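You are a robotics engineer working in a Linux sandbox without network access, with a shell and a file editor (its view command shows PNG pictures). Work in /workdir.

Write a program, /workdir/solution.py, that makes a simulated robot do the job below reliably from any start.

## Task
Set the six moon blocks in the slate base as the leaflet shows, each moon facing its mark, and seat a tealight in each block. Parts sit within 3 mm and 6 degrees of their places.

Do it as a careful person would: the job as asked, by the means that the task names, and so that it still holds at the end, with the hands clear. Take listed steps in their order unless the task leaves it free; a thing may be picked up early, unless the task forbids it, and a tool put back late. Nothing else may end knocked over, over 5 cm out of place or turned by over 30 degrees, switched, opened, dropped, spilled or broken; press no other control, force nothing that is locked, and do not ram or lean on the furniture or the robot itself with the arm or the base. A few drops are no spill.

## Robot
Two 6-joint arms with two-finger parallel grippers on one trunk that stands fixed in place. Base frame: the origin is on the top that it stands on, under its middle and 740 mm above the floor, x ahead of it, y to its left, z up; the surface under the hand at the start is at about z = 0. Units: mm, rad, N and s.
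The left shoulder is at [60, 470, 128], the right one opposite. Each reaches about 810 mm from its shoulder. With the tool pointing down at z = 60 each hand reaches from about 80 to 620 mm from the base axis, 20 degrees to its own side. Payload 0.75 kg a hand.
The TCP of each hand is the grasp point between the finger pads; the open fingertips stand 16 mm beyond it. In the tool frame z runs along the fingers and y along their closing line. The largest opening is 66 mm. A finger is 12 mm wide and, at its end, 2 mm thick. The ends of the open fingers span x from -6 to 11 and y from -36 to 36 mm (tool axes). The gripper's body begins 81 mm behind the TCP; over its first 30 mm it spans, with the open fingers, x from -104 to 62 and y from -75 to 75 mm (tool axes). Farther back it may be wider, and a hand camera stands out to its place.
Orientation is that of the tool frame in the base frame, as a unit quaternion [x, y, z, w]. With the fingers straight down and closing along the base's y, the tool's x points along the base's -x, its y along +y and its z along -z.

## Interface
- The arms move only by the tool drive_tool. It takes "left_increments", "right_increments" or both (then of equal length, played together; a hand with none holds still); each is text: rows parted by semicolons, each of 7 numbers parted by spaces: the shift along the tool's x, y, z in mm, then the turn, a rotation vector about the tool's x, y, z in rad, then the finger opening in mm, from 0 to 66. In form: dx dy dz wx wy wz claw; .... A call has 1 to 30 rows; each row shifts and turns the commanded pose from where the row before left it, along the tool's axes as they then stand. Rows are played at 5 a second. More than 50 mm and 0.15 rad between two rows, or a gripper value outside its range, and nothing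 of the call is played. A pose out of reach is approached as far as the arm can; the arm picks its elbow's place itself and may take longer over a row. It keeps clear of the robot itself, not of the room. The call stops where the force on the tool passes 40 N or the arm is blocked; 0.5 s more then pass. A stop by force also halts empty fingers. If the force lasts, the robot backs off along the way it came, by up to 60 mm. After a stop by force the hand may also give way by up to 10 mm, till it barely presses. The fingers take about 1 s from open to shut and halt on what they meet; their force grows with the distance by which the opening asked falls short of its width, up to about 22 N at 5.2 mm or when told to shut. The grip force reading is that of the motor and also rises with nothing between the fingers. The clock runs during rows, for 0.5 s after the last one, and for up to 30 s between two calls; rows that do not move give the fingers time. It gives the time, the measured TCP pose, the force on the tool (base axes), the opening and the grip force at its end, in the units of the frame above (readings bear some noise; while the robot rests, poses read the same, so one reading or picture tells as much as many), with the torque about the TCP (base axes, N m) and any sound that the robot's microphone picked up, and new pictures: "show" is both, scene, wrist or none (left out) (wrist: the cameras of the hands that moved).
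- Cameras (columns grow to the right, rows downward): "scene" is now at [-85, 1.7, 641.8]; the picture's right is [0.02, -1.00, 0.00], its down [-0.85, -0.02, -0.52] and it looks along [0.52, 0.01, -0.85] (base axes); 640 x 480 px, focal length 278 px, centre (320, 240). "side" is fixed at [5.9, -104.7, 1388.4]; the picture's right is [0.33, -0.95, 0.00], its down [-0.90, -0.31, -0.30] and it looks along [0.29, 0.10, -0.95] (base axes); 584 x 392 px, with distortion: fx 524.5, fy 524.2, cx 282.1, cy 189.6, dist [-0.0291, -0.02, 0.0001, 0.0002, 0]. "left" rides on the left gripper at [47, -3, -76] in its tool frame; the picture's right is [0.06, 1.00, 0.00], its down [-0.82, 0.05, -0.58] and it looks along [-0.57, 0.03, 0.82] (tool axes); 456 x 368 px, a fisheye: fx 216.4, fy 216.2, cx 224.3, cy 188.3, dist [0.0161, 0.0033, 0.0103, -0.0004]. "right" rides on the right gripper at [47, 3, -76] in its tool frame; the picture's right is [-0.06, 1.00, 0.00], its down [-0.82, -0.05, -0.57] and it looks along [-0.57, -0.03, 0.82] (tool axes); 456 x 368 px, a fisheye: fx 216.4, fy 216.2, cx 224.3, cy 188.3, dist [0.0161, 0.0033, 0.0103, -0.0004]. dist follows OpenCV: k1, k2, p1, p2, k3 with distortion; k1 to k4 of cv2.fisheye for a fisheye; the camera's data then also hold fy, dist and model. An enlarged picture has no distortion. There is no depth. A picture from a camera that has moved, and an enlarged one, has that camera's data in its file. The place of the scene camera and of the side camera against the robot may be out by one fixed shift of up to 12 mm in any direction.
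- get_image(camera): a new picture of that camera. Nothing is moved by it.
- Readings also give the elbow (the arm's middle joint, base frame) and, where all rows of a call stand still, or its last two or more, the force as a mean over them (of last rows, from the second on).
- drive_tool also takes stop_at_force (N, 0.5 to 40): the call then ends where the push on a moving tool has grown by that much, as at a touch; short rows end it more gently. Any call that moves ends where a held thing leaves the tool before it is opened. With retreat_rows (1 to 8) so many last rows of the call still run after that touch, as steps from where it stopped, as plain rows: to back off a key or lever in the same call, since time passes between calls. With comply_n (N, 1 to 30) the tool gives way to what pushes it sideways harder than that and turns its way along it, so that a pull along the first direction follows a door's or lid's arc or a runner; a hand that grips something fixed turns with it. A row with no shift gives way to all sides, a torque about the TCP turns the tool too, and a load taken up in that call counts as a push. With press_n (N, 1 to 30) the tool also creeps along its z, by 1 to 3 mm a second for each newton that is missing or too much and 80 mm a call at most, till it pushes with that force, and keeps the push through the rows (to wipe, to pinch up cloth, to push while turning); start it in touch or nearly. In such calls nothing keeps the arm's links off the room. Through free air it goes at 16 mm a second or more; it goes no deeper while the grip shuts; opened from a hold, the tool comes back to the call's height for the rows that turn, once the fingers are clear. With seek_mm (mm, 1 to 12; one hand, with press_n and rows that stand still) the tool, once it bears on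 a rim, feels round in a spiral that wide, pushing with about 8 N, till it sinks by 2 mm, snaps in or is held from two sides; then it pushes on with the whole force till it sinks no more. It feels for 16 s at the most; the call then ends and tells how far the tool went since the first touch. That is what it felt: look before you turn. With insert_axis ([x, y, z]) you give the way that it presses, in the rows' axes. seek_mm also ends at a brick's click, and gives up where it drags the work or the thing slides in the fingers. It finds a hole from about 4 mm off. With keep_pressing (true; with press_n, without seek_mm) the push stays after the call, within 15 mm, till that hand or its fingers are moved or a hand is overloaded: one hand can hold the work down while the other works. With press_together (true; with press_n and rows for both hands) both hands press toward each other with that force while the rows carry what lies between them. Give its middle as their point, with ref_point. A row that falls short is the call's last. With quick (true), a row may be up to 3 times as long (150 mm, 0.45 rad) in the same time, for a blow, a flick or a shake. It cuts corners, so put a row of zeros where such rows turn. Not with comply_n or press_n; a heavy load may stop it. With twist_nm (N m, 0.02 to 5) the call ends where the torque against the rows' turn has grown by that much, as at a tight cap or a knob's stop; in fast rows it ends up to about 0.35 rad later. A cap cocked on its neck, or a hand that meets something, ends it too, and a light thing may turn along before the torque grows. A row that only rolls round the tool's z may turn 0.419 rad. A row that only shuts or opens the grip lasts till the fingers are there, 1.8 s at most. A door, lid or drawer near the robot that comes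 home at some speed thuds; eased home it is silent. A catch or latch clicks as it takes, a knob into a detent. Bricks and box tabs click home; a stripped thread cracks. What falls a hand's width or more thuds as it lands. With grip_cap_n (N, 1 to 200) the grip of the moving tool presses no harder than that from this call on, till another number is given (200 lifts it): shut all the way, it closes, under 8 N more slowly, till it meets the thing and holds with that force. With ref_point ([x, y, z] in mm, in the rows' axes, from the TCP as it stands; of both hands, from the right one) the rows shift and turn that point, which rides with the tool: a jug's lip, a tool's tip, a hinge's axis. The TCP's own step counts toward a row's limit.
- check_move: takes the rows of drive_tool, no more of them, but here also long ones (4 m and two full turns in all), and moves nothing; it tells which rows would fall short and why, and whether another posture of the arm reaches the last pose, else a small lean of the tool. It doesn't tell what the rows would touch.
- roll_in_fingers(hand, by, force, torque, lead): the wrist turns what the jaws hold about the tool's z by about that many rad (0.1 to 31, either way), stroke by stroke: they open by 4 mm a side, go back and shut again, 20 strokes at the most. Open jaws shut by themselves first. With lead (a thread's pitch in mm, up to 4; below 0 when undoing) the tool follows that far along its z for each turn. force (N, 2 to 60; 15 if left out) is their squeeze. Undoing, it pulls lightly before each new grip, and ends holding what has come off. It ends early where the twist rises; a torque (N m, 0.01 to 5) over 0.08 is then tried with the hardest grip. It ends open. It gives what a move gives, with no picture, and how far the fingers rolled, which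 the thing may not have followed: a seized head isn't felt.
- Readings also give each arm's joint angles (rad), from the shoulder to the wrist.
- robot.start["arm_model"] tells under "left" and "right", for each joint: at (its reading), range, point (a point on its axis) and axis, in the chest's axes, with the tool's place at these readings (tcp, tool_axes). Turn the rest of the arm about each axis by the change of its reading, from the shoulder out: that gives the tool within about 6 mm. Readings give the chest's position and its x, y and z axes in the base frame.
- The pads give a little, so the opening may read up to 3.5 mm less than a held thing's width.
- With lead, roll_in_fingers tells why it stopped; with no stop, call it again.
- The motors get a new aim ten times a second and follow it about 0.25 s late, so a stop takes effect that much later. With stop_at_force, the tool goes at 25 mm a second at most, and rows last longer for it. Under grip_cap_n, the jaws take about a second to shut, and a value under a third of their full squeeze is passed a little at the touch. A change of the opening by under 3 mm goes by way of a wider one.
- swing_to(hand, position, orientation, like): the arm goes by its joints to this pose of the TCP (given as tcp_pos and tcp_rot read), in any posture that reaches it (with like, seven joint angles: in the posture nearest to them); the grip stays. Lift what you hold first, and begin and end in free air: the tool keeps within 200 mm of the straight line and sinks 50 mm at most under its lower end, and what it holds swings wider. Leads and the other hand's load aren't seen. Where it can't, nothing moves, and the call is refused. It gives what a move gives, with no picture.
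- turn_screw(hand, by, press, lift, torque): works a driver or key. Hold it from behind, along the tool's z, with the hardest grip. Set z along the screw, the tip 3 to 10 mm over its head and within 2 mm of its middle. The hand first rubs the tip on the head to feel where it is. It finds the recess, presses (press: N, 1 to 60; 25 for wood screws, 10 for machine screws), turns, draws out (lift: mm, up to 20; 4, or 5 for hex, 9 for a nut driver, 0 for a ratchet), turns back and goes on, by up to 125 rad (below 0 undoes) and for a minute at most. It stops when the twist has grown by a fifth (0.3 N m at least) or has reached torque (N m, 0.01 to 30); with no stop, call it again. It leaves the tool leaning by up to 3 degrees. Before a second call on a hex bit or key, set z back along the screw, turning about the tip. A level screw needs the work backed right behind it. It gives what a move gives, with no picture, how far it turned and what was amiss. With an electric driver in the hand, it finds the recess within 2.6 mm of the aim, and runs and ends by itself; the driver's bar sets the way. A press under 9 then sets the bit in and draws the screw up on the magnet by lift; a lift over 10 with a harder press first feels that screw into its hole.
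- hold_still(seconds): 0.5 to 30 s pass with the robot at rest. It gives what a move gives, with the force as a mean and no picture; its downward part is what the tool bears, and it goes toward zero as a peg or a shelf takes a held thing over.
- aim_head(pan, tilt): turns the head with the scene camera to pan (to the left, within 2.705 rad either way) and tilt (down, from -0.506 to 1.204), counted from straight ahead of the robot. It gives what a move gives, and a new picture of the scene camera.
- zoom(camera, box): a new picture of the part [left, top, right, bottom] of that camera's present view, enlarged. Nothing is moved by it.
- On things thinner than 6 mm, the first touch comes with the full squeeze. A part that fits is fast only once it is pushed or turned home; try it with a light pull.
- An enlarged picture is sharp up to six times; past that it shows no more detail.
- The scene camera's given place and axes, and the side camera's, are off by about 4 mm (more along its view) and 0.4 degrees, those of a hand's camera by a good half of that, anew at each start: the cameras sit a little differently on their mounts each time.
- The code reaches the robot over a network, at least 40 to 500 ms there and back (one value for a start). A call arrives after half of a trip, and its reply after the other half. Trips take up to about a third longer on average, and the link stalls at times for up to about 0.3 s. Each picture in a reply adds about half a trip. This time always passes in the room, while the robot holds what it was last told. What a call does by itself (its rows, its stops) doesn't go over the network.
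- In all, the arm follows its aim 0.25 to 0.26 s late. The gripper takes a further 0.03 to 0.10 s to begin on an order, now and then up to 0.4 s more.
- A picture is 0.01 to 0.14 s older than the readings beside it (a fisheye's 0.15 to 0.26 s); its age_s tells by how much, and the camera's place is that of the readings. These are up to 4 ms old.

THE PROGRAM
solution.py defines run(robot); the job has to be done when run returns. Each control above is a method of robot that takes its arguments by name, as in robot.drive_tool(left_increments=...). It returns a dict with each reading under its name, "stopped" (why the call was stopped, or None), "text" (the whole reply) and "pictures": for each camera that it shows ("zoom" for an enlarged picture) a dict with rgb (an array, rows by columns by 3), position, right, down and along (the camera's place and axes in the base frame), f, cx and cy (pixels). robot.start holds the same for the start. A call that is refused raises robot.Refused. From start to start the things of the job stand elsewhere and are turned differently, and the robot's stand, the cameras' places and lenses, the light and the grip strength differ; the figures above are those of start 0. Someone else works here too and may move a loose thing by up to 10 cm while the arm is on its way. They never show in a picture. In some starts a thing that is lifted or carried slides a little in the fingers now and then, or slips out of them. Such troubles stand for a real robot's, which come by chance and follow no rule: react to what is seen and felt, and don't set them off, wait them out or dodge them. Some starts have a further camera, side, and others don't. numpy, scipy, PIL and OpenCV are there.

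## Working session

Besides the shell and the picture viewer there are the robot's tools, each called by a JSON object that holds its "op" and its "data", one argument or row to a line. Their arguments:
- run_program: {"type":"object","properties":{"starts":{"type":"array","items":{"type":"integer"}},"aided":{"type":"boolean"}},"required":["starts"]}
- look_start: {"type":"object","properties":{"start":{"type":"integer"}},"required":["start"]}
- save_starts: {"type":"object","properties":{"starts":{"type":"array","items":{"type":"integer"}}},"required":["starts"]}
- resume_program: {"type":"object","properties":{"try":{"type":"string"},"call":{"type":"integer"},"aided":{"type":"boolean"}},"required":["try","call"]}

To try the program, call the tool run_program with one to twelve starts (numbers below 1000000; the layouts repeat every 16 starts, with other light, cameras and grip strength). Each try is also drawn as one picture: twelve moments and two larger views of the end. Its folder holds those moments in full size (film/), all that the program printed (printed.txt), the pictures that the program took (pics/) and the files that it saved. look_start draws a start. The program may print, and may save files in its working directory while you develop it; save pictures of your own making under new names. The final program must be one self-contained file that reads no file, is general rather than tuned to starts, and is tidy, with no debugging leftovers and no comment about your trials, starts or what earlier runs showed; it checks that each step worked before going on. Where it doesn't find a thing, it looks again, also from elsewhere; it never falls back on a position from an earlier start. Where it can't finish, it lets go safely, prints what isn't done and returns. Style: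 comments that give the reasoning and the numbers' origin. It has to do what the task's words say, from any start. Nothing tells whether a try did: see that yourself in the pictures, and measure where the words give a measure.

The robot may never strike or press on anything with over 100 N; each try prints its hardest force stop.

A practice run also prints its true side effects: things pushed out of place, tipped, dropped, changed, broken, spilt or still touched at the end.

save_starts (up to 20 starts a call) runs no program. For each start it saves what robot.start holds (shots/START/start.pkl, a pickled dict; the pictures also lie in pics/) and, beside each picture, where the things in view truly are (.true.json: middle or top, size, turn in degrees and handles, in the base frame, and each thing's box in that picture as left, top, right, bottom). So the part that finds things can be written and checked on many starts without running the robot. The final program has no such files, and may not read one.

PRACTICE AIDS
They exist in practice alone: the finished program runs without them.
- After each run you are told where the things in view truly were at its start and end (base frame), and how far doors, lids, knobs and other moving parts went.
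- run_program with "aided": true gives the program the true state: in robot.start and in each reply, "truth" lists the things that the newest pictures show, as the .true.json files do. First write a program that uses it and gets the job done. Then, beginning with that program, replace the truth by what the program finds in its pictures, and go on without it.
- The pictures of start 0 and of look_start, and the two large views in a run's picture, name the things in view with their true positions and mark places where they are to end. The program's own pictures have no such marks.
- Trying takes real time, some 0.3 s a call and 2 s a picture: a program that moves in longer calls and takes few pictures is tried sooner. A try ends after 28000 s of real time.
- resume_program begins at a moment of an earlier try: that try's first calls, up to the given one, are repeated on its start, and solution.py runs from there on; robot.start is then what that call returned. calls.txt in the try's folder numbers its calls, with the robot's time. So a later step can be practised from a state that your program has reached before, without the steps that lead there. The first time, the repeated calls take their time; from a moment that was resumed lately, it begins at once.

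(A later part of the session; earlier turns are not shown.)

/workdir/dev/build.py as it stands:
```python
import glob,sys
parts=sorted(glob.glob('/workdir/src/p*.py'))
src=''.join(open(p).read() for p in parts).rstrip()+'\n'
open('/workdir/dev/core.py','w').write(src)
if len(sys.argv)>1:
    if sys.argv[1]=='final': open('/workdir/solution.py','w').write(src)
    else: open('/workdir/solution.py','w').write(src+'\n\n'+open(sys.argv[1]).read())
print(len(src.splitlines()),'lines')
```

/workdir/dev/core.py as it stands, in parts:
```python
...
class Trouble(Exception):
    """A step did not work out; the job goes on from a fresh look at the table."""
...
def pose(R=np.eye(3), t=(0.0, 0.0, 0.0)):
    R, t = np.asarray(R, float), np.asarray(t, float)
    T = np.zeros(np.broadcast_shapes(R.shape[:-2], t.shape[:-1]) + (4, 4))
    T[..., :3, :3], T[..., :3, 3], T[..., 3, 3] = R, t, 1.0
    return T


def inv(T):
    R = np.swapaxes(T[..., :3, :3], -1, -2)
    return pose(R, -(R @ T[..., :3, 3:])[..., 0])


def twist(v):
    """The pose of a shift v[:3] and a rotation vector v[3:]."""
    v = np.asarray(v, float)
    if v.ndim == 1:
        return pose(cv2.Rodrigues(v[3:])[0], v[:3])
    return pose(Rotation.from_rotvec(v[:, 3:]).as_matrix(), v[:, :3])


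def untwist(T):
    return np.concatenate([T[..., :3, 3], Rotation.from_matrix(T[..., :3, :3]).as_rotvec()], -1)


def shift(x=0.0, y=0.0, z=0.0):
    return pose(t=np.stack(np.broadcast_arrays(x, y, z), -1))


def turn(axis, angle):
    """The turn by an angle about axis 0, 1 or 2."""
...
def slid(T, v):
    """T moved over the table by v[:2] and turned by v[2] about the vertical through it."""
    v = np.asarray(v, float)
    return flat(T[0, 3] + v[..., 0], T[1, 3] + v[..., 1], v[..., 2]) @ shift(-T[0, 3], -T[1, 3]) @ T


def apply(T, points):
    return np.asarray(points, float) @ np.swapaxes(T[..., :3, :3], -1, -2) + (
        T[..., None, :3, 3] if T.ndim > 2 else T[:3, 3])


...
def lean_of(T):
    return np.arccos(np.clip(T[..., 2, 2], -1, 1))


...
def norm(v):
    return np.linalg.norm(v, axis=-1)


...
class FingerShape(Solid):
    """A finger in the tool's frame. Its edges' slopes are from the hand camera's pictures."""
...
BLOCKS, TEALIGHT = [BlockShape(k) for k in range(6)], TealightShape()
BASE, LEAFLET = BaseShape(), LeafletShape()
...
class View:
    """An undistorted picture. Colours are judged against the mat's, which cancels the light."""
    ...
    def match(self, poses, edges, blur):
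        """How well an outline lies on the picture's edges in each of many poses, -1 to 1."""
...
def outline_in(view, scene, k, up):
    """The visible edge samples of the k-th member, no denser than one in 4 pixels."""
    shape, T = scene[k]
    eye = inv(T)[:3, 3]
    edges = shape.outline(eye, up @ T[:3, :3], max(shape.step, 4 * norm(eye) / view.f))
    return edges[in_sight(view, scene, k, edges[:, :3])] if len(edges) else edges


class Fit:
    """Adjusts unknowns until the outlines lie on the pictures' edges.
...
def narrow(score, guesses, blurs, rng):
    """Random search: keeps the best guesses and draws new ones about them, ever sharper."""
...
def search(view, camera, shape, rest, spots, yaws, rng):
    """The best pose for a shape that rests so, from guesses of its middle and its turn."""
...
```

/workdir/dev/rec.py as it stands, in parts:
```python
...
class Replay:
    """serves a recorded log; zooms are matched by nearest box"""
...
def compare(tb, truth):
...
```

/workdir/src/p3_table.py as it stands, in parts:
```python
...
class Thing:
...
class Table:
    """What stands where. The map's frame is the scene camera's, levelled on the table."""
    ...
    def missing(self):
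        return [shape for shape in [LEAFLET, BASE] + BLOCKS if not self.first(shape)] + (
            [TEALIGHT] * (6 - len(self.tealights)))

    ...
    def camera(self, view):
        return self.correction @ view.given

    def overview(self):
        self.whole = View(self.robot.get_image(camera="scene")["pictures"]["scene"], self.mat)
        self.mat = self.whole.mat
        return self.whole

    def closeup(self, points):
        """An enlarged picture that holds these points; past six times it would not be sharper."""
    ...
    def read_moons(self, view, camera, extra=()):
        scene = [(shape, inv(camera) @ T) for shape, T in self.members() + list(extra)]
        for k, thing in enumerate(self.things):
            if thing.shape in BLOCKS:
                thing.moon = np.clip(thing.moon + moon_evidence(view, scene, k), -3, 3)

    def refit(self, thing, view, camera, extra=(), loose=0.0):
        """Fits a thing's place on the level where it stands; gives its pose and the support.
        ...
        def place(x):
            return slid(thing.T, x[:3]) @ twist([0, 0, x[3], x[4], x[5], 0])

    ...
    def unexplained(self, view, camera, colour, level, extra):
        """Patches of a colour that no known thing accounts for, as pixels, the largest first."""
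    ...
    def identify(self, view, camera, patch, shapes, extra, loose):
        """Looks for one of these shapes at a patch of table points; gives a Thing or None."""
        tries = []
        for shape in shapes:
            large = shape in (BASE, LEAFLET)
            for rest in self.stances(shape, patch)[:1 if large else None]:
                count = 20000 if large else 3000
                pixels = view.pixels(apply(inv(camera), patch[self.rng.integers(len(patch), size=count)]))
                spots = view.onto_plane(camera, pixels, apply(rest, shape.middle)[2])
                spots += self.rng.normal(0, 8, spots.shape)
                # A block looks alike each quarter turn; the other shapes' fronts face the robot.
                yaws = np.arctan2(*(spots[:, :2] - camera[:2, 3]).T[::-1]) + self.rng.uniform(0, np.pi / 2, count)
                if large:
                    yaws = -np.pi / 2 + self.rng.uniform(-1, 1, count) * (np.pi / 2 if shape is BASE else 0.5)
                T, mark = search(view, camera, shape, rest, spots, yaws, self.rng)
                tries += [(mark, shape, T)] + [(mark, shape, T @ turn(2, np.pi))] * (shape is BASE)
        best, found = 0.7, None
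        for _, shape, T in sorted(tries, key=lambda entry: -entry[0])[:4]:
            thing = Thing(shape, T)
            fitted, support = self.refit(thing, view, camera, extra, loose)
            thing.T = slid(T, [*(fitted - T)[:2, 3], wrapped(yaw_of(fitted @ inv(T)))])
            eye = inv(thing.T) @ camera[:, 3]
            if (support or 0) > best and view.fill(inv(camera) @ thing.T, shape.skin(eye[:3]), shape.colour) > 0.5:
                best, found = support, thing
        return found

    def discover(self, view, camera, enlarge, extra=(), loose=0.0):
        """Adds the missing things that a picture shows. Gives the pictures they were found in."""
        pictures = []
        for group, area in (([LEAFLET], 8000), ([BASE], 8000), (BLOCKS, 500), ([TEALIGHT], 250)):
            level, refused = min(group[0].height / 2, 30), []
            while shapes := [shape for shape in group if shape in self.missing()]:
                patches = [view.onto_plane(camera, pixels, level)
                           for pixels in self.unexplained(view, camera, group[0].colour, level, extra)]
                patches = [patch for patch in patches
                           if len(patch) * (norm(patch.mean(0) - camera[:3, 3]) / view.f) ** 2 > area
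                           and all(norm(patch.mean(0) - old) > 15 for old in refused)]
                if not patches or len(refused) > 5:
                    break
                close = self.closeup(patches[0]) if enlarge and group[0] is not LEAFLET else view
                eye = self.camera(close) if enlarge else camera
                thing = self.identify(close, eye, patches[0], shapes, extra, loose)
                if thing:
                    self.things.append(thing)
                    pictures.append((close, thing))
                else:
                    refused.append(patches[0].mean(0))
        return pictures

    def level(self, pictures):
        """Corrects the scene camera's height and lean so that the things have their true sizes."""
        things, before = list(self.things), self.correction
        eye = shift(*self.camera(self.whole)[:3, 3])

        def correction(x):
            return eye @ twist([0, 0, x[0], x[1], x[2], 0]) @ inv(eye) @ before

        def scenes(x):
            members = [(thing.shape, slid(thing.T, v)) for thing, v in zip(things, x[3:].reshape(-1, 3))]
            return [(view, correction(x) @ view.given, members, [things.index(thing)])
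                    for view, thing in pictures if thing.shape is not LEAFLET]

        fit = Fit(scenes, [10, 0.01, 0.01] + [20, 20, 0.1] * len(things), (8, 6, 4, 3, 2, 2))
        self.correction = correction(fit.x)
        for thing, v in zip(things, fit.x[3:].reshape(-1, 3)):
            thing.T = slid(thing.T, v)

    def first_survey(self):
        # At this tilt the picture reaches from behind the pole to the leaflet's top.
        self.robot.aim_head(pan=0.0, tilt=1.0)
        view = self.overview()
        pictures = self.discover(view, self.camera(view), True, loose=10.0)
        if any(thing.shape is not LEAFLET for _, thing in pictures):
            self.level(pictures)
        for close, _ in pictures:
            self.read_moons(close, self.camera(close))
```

```bash
cd /workdir; cat > /tmp/t.py <<'E'
import pickle,numpy as np,sys
sys.path.insert(0,'/workdir/dev')
from core import *
np.set_printoptions(precision=3,suppress=True,linewidth=160)
def fk(q,m,sh):
    return shift(*sh)@turn(2,m*q[0])@turn(1,q[1]+.1974)@shift(z=305.94)@turn(1,q[2]-.1974)@shift(z=300)@turn(2,m*q[3])@turn(1,q[4])@turn(2,m*q[5])@shift(z=199.7)
for i in range(16):
    s=pickle.load(open(f'shots/{i}/start.pkl','rb'))
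    o=[]
    for h,m in (('left',-1),('right',1)):
        M=s['arm_model'][h]; p=np.array(M['point']); q=np.delete(M['at'],2)
        T=fk(q,m,p[1])
        o+=[p[1],norm(np.array(M['tcp'])-p[5]).round(1),T[:3,3]-M['tcp']]
    print(i,s['chest position'],np.array(s['chest axes'])[0],*o)
L=pickle.load(open('runs/005_start0/log.pkl','rb'))
E=[]
for n,k,o in L:
    if n=='drive_tool':
        for h,m in (('left',-1),('right',1)):
            q=np.delete(o[h+'_joint angles'],2); T=fk(q,m,[60,-470*m,128]); E.append(np.r_[T[:3,3]-o[h+'_tcp_pos'],1000*(Rotation.from_matrix(T[:3,:3])*Rotation.from_quat(o[h+'_tcp_rot']).inv()).as_rotvec()])
E=np.array(E); print(E.mean(0),E.std(0),abs(E).max(0))
E
python3 /tmp/t.py
```

```text
0 [0.0, 0.1, 128.0] [1. 0. 0.] [ 60. 470.   0.] 199.7 [ 0.307 -0.286 -0.138] [  60. -470.    0.] 199.7 [ 0.105  0.31  -0.244]
1 [-0.1, 0.0, 128.0] [1. 0. 0.] [ 60. 470.   0.] 199.7 [ 0.169 -0.361 -0.211] [  60. -470.    0.] 199.7 [ 0.202  0.33  -0.086]
2 [-0.0, 0.2, 128.0] [1. 0. 0.] [ 60. 470.   0.] 199.7 [ 0.196 -0.323 -0.009] [  60. -470.    0.] 199.7 [ 0.148  0.414 -0.125]
3 [0.0, -0.1, 127.8] [1. 0. 0.] [ 60. 470.   0.] 199.7 [ 0.268 -0.267  0.053] [  60. -470.    0.] 199.7 [0.31  0.045 0.069]
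4 [0.1, -0.0, 127.9] [1. 0. 0.] [ 60. 470.   0.] 199.8 [ 0.351 -0.13  -0.031] [  60. -470.    0.] 199.7 [ 0.176  0.336 -0.145]
5 [-0.1, -0.0, 128.0] [1. 0. 0.] [ 60. 470.   0.] 199.7 [ 0.24  -0.319 -0.174] [  60. -470.    0.] 199.7 [ 0.244  0.327 -0.018]
6 [-0.1, 0.2, 127.9] [1. 0. 0.] [ 60. 470.   0.] 199.7 [ 0.149 -0.288 -0.114] [  60. -470.    0.] 199.8 [ 0.231  0.374 -0.085]
7 [0.2, -0.0, 127.9] [1. 0. 0.] [ 60. 470.   0.] 199.7 [ 0.129 -0.319 -0.336] [  60. -470.    0.] 199.7 [ 0.232  0.28  -0.105]
8 [0.2, 0.1, 128.1] [1. 0. 0.] [ 60. 470.   0.] 199.7 [ 0.23  -0.341 -0.072] [  60. -470.    0.] 199.7 [ 0.166  0.29  -0.243]
9 [-0.1, 0.0, 128.1] [1. 0. 0.] [ 60. 470.   0.] 199.7 [ 0.004 -0.293 -0.289] [  60. -470.    0.] 199.8 [0.335 0.123 0.069]
10 [-0.2, 0.0, 128.0] [1. 0. 0.] [ 60. 470.   0.] 199.7 [ 0.222 -0.301  0.047] [  60. -470.    0.] 199.7 [ 0.193  0.299 -0.226]
11 [0.1, 0.0, 127.9] [1. 0. 0.] [ 60. 470.   0.] 199.7 [ 0.218 -0.361 -0.065] [  60. -470.    0.] 199.7 [ 0.091  0.355 -0.153]
12 [-0.0, 0.1, 128.0] [1. 0. 0.] [ 60. 470.   0.] 199.7 [ 0.22  -0.293 -0.076] [  60. -470.    0.] 199.7 [ 0.198  0.356 -0.231]
13 [0.2, 0.0, 128.0] [1. 0. 0.] [ 60. 470.   0.] 199.7 [ 0.244 -0.401 -0.098] [  60. -470.    0.] 199.7 [ 0.203  0.361 -0.012]
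14 [-0.1, 0.1, 128.0] [1. 0. 0.] [ 60. 470.   0.] 199.7 [ 0.113 -0.248 -0.329] [  60. -470.    0.] 199.8 [0.29  0.247 0.031]
15 [-0.0, 0.0, 128.0] [1. 0. 0.] [ 60. 470.   0.] 199.8 [ 0.157 -0.344 -0.079] [  60. -470.    0.] 199.8 [ 0.215  0.378 -0.062]
[ 0.174 -0.045  0.087 -0.42   0.866 -0.031] [0.373 0.323 0.29  0.838 1.289 1.873] [0.754 0.89  0.871 2.847 3.343 4.243]
```

```bash
cd /workdir; cat > src/p4_arm.py <<'E'
# ---------------------------------------------------------------- the arms
# Links and limits are those of robot.start["arm_model"]. Joints: waist, shoulder, elbow,
# forearm roll, wrist pitch, wrist roll. The left arm counts its waist and rolls the other way.
UPPER_ARM, FOREARM, WRIST_TO_TCP, ELBOW_BEND = 305.85, 300.0, 199.7, 0.196
# The limits leave 0.13 rad for the joints' errors, and keep elbow and wrist from stretching out.
LOWEST = np.array([-2.92, -1.68, 0.70, -2.92, 0.30, -2.92])
HIGHEST = np.array([2.92, 1.09, 2.97, 2.92, 2.06, 2.92])
# How far an order must lead a joint that is to move backward, or forward: friction and sag.
FIRST_LEADS = np.array([[-3.5, -14, -13, -4, -5, -4], [3.5, 8, 8, 4, 5, 4]]) / 1000
FULL_OPENING = 66.0
DOWN = turn(1, np.pi)                       # the fingers straight down


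def spaced(path, length=30.0, angle=0.13):
    """Poses along a fine path, a row apart; the first and last rows are shorter, to ease."""
    steps = untwist(inv(path[:-1]) @ path[1:])
    rows = np.r_[0, np.cumsum(np.maximum(norm(steps[:, :3]) / length, norm(steps[:, 3:]) / angle) + 1e-9)]
    count = int(np.ceil(rows[-1])) + 2
    pace = np.minimum(np.minimum(np.arange(count) + 1, count - np.arange(count)), 3)
    marks = np.cumsum(pace) / pace.sum() * rows[-1]
    k = np.clip(np.searchsorted(rows, marks) - 1, 0, len(steps) - 1)
    return path[k] @ twist(steps[k] * ((marks - rows[k]) / np.diff(rows)[k])[:, None])


class Arm:
    """Moves one arm by true poses: those in the map, as against those that its motors read."""

    def __init__(self, robot, hand):
        self.robot, self.hand = robot, hand
        self.shoulder = np.add(robot.start["chest position"], robot.start["arm_model"][hand]["point"][1])
        self.mirror = np.array([-1, 1, 1, -1, 1, -1]) if hand == "left" else np.ones(6)
        self.read(robot.start)
        self.order, self.leads = self.motors, FIRST_LEADS.copy()
        self.opening = FULL_OPENING
        self.lessons, self.weights, self.trim = [], np.zeros(9), np.zeros(6)

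    # ---- kinematics

    def elbow_frame(self, q):
        return (shift(*self.shoulder) @ turn(2, q[..., 0]) @ turn(1, q[..., 1] + ELBOW_BEND)
                @ shift(z=UPPER_ARM) @ turn(1, q[..., 2] - ELBOW_BEND))

    def tool(self, q):
        return (self.elbow_frame(q) @ shift(z=FOREARM) @ turn(2, q[..., 3]) @ turn(1, q[..., 4])
                @ turn(2, q[..., 5]) @ shift(z=WRIST_TO_TCP))

    def joints(self, T):
        """The posture with the elbow up. Out of reach it has the elbow straight."""
        wrist = T[..., :3, 3] - WRIST_TO_TCP * T[..., :3, 2] - self.shoulder
        bend = np.arccos(np.clip((norm(wrist) ** 2 - UPPER_ARM ** 2 - FOREARM ** 2) / (2 * UPPER_ARM * FOREARM), -1, 1))
        lean = (np.arctan2(norm(wrist[..., :2]), wrist[..., 2])
                - np.arctan2(FOREARM * np.sin(bend), UPPER_ARM + FOREARM * np.cos(bend)))
        q = np.stack([np.arctan2(wrist[..., 1], wrist[..., 0]), lean - ELBOW_BEND, bend + ELBOW_BEND], -1)
        R = inv(self.elbow_frame(q)) @ T
        return np.concatenate([q, np.stack([np.arctan2(R[..., 1, 2], R[..., 0, 2]), lean_of(R),
                                            np.arctan2(R[..., 2, 1], -R[..., 2, 0])], -1)], -1)

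    def strain(self, T):
        """A cost for holding the tool so: it grows as the arm stretches, and is endless past a limit."""
        q = self.joints(T)
        return np.where(((q > LOWEST) & (q < HIGHEST)).all(-1), (np.maximum(1.2 - q[..., 2], 0) / 0.3) ** 2, np.inf)

    # ---- the error of the readings

    def causes(self, q):
        """What the joints' own offsets, and a shift of the map, would each add to the joints.

        Their sizes are the usual ones: 3 degrees for a joint, 8 mm for the scene camera.
        """
        T = self.tool(q)
        return np.stack([q * 0 + offset for offset in 0.05 * np.eye(6)]
                        + [self.joints(shift(*step) @ T) - self.joints(T) for step in 8 * np.eye(3)], -1)

    def error(self, q):
        """True joints less read ones. What the last look left unexplained holds near its posture."""
        near = np.exp(-(norm(q - self.lessons[-1][0]) / 0.8) ** 2) if self.lessons else 0 * q[..., 0]
        return self.causes(q) @ self.weights + near[..., None] * self.trim

    def learn(self, T):
        """Takes in that the tool is truly at T now."""
        q = self.joints(T)
        self.lessons.append((q, q - self.motors))
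        postures, errors = map(np.array, zip(*self.lessons))
        # Play and bending leave about 0.008 rad a joint unexplained.
        causes = self.causes(postures).reshape(-1, 9) / 0.008
        self.weights = np.linalg.solve(causes.T @ causes + np.eye(9), causes.T @ errors.ravel() / 0.008)
        self.trim = errors[-1] - self.causes(q) @ self.weights

    @property
    def T(self):
        q = self.motors
        for _ in range(3):
            q = self.motors + self.error(q)
        return self.tool(q)

    # ---- driving

    def read(self, reply):
        # The joints give the finer orientation, the TCP's reading the finer position.
        T = self.tool(np.delete(reply[self.hand + "_joint angles"], 2) * self.mirror)
        self.motors = self.joints(pose(T[:3, :3], reply[self.hand + "_tcp_pos"]))
        self.width = reply[self.hand + "_width"]

    def play(self, orders):
        """Sends these postures as rows."""
        for part in np.array_split(orders, (len(orders) + 29) // 30):
            aims = self.tool(np.vstack([self.order, part]))
            rows = "; ".join(" ".join(f"{value:.5f}" for value in [*step, self.opening])
                             for step in untwist(inv(aims[:-1]) @ aims[1:]))
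            reply = self.robot.drive_tool(**{self.hand + "_increments": rows})
            self.read(reply)
            self.order = part[-1]
            if reply["stopped"] or "as far as the arm can" in reply["text"]:
                self.order = self.motors
                raise Trouble(f"the {self.hand} arm fell short: {reply['stopped'] or 'out of reach'}")

    def follow(self, path, length=30.0, free=True):
        """Drives along true poses, leading each joint against its friction.

        After a move through free air the lead that each joint needed is kept for the next.
        """
        q = self.joints(spaced(np.concatenate([[self.T], path]), length))
        wanted = q - self.error(q)
        orders, order, before, forward = [], self.order, self.motors, np.full(6, -1)
        for posture in wanted:
            moves = np.abs(posture - before) > 0.0004
            forward = np.where(moves, posture > before, forward)
            order = np.where(moves, posture + self.leads[forward, range(6)], order)
            before = np.where(moves, posture, before)
            orders.append(order)
        # The soft joints take about a second to come to rest.
        self.play(np.array(orders + [order] * 3))
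        for joint in np.flatnonzero(free & (forward >= 0)):
            self.leads[forward[joint], joint] = (self.order - self.motors)[joint]

    def set_fingers(self, opening):
        self.opening = opening
        self.play(np.array([self.order] * 4))


E
cat > src/p5_hand.py <<'E'
# ---------------------------------------------------------------- the hands

class Hand(Arm):
    """An arm with its camera, and the part that it holds."""
    # This part of the fisheye's view holds the fingers and the table under them.
    PICTURE_BOX = [75, 20, 375, 290]

    def __init__(self, robot, hand, table):
        super().__init__(robot, hand)
        self.table, self.mat = table, None
        self.held, self.grip = None, np.eye(4)          # the held part, and its pose in the tool's frame
        self.mount = inv(self.tool(self.motors)) @ View(robot.start["pictures"][hand], 1.0).given

    def picture(self):
        view = View(self.robot.zoom(camera=self.hand, box=self.PICTURE_BOX)["pictures"]["zoom"], self.mat)
        self.mat = view.mat
        return view

    def fingers(self, T):
        return [(FingerShape(side, self.width), T) for side in (-1, 1)]

    def roughly(self, view, members, wanted, moved, spread, count):
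        """A random search for the twist x that best lays outlines, moved by moved(x), on the picture.

        The members' poses, and what `moved` gives, are in the tool's frame.
        """
        back = inv(self.mount)
        scene, edges = [(shape, back @ T) for shape, T in members], [np.zeros((0, 7))]
        for k in wanted:
            part, T = outline_in(view, scene, k, self.T[2, :3] @ self.mount[:3, :3]), members[k][1]
            edges.append(np.c_[apply(T, part[:, :3]), part[:, 3:6] @ T[:3, :3].T, part[:, 6]])
        edges = np.vstack(edges)
        if len(edges) < 10:
            return np.zeros(6)
        edges = edges[::1 + len(edges) // 300]

        def score(guesses, blur):
            return view.match(back @ moved(guesses), edges, blur) - 0.004 * norm(guesses / spread) ** 2

        guesses = spread * self.table.rng.standard_normal((count, 6))
        return narrow(score, guesses, (5, 4, 3, 2, 2, 1.5), self.table.rng)[0]

    def look(self, target=None):
        """Finds the hand's true pose, how it holds its part, and the target's place."""
        view, guess, table = self.picture(), self.T, self.table
        things = [thing for thing in table.things if thing is not self.held]
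        count = len(things)

        def members(x):
            T = guess @ twist(x[:6])
            return ([(thing.shape, slid(thing.T, x[12:]) if thing is target else thing.T) for thing in things]
                    + ([(self.held.shape, T @ twist(x[6:12]) @ self.grip)] if self.held else []) + self.fingers(T))

        # At first the hand may be 15 mm and 6 degrees off; later looks find it within a third of that.
        doubt = np.repeat([4, 0.02] if len(self.lessons) > 1 else [9, 0.05], 3)
        sliding = np.array([3, 1.5, 3, 0.03, 0.07, 0.03])
        x = np.zeros(15)
        nearby = [(shape, inv(guess) @ T) for shape, T in members(x)]
        wanted = [k for k in range(count) if things[k].shape is not LEAFLET]
        x[:6] = self.roughly(view, nearby, wanted, lambda x: inv(twist(x)), doubt,
                             2000 if len(self.lessons) > 1 else 10000)
        if self.held:
            x[6:12] = self.roughly(view, nearby, [count], twist, sliding, 2000)
            wanted.append(count)
        fit = Fit(lambda x: [(view, guess @ twist(x[:6]) @ self.mount, members(x), wanted)],
                  np.r_[doubt, sliding, 0.7, 0.7, 0.005], (6, 4, 3, 2, 2), x)
        self.fit, self.view = fit, view
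        support = sum(fit.found.values()) / max(sum(fit.seen.values()), 1)
        if support < 0.4:
            raise Trouble(f"the {self.hand} hand's picture doesn't match the map")
        self.learn(guess @ twist(fit.x[:6]))
        if self.held:
            self.grip = twist(fit.x[6:12]) @ self.grip
        if target:
            target.T = slid(target.T, fit.x[12:])
        table.read_moons(view, self.T @ self.mount, self.fingers(self.T))
        return fit

    def find_mount(self):
        """The camera sits some millimetres off its given place; the fingertips show by how much."""
        view, given = self.picture(), self.mount
        fingers = self.fingers(np.eye(4))
        fit = Fit(lambda x: [(view, shift(*x) @ given, fingers, [0, 1])], [3, 3, 3], (20, 14, 9, 6, 4, 3, 2))
        self.mount = shift(*fit.x) @ given
        return fit


E
python3 - <<'E'
import re
p='/workdir/src/p3_table.py'; s=open(p).read()
s=s.replace("""        for group, area in (([LEAFLET], 8000), ([BASE], 8000), (BLOCKS, 500), ([TEALIGHT], 250)):""","""        for group, area in (([BASE], 8000), (BLOCKS, 500), ([TEALIGHT], 250)):""")
s=s.replace("close = self.closeup(patches[0]) if enlarge and group[0] is not LEAFLET else view","close = self.closeup(patches[0]) if enlarge else view")
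s=s.replace("large = shape in (BASE, LEAFLET)","large = shape is BASE")
s=s.replace("""                # A block looks alike each quarter turn; the other shapes' fronts face the robot.
                yaws = np.arctan2(*(spots[:, :2] - camera[:2, 3]).T[::-1]) + self.rng.uniform(0, np.pi / 2, count)
                if large:
                    yaws = -np.pi / 2 + self.rng.uniform(-1, 1, count) * (np.pi / 2 if shape is BASE else 0.5)
""","""                # A block's outline repeats each quarter turn, the base's nearly each half turn.
                yaws = np.arctan2(*(spots[:, :2] - camera[:2, 3]).T[::-1]) + self.rng.uniform(0, np.pi / 2, count)
                if large:
                    yaws = self.rng.uniform(-np.pi, 0, count)
""")
s=s.replace("""    def level(self, pictures):""","""    def find_leaflet(self, view):
        \"\"\"The leaflet stands beyond the work and faces the robot. The arms must keep off it.\"\"\"
        guesses = self.rng.uniform([400, -450, -2.1], [900, 450, -1.05], (30000, 3))
        T, _ = search(view, self.camera(view), LEAFLET, np.eye(4), guesses, guesses[:, 2], self.rng)
        leaflet = Thing(LEAFLET, T)
        leaflet.T, support = self.refit(leaflet, view, self.camera(view))
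        if (support or 0) > 0.5:
            self.things.append(leaflet)

    def level(self, pictures):""")
s=s.replace("""                    for view, thing in pictures if thing.shape is not LEAFLET]""","""                    for view, thing in pictures]""")
s=s.replace("""        pictures = self.discover(view, self.camera(view), True, loose=10.0)
        if any(thing.shape is not LEAFLET for _, thing in pictures):
            self.level(pictures)
""","""        self.find_leaflet(view)
        pictures = self.discover(view, self.camera(view), True, loose=10.0)
        self.level(pictures)
""")
open(p,'w').write(s)
E
python3 dev/build.py; cat > /tmp/t.py <<'E'
import sys,time; sys.path.insert(0,'/workdir/dev')
from core import *; from rec import *
np.set_printoptions(precision=2,suppress=True,linewidth=160)
rb=Replay('/workdir/runs/006_start0/log.pkl',True)
tb=Table(rb,[np.array([60,470,128.]),np.array([60,-470,128.])]); t=time.time()
tb.first_survey(); print(time.time()-t,[m.name for m in tb.missing()])
import json
for r in compare(tb,rb.start['truth']): print(r)
E
python3 /tmp/t.py
```

```text
942 lines
9.156533479690552 []
('leaflet', array([-13.12, -10.17,  -1.88]), np.float64(0.5553272230049799), 0, array([0., 0., 0., 0.]))
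('slate base', array([ 0.87, -9.14,  0.  ]), np.float64(-0.15018922510807897), 0, array([0., 0., 0., 0.]))
('wide crescent block', array([ 1.8, -8.4,  0. ]), np.float64(-0.3478730494393858), 3, array([ 0.,  0., -3.,  3.]))
('gibbous moon block', array([ 2.05, -7.85,  0.  ]), np.float64(-0.7187576915798388), None, array([ 0.,  0.,  0., -2.]))
('thin crescent block', array([ 0.59, -8.18,  0.  ]), np.float64(0.060442071935312924), 3, array([0.  , 0.  , 0.  , 0.72]))
('half moon block', array([-0.45, -9.38,  0.  ]), np.float64(-0.3073537689483601), None, array([ 0.  ,  0.  , -2.  , -0.69]))
('full moon block', array([ 2.34, -8.83,  0.  ]), np.float64(-0.33827998888273214), 2, array([0., 0., 3., 0.]))
('nearly full moon block', array([ 0.86, -8.93,  0.  ]), np.float64(0.4285259781172499), 3, array([ 0.,  0., -3.,  2.]))
('tealight', array([ 0.61, -8.46,  0.  ]), 0, 0, array([0., 0., 0., 0.]))
('tealight', array([ 1.08, -7.5 ,  0.  ]), 0, 0, array([0., 0., 0., 0.]))
('tealight', array([-0.44, -9.28,  0.  ]), 0, 0, array([0., 0., 0., 0.]))
('tealight', array([ 1.38, -8.71,  0.  ]), 0, 0, array([0., 0., 0., 0.]))
('tealight', array([ 0.14, -8.85,  0.  ]), 0, 0, array([0., 0., 0., 0.]))
('tealight', array([ 1.17, -8.59,  0.  ]), 0, 0, array([0., 0., 0., 0.]))
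```

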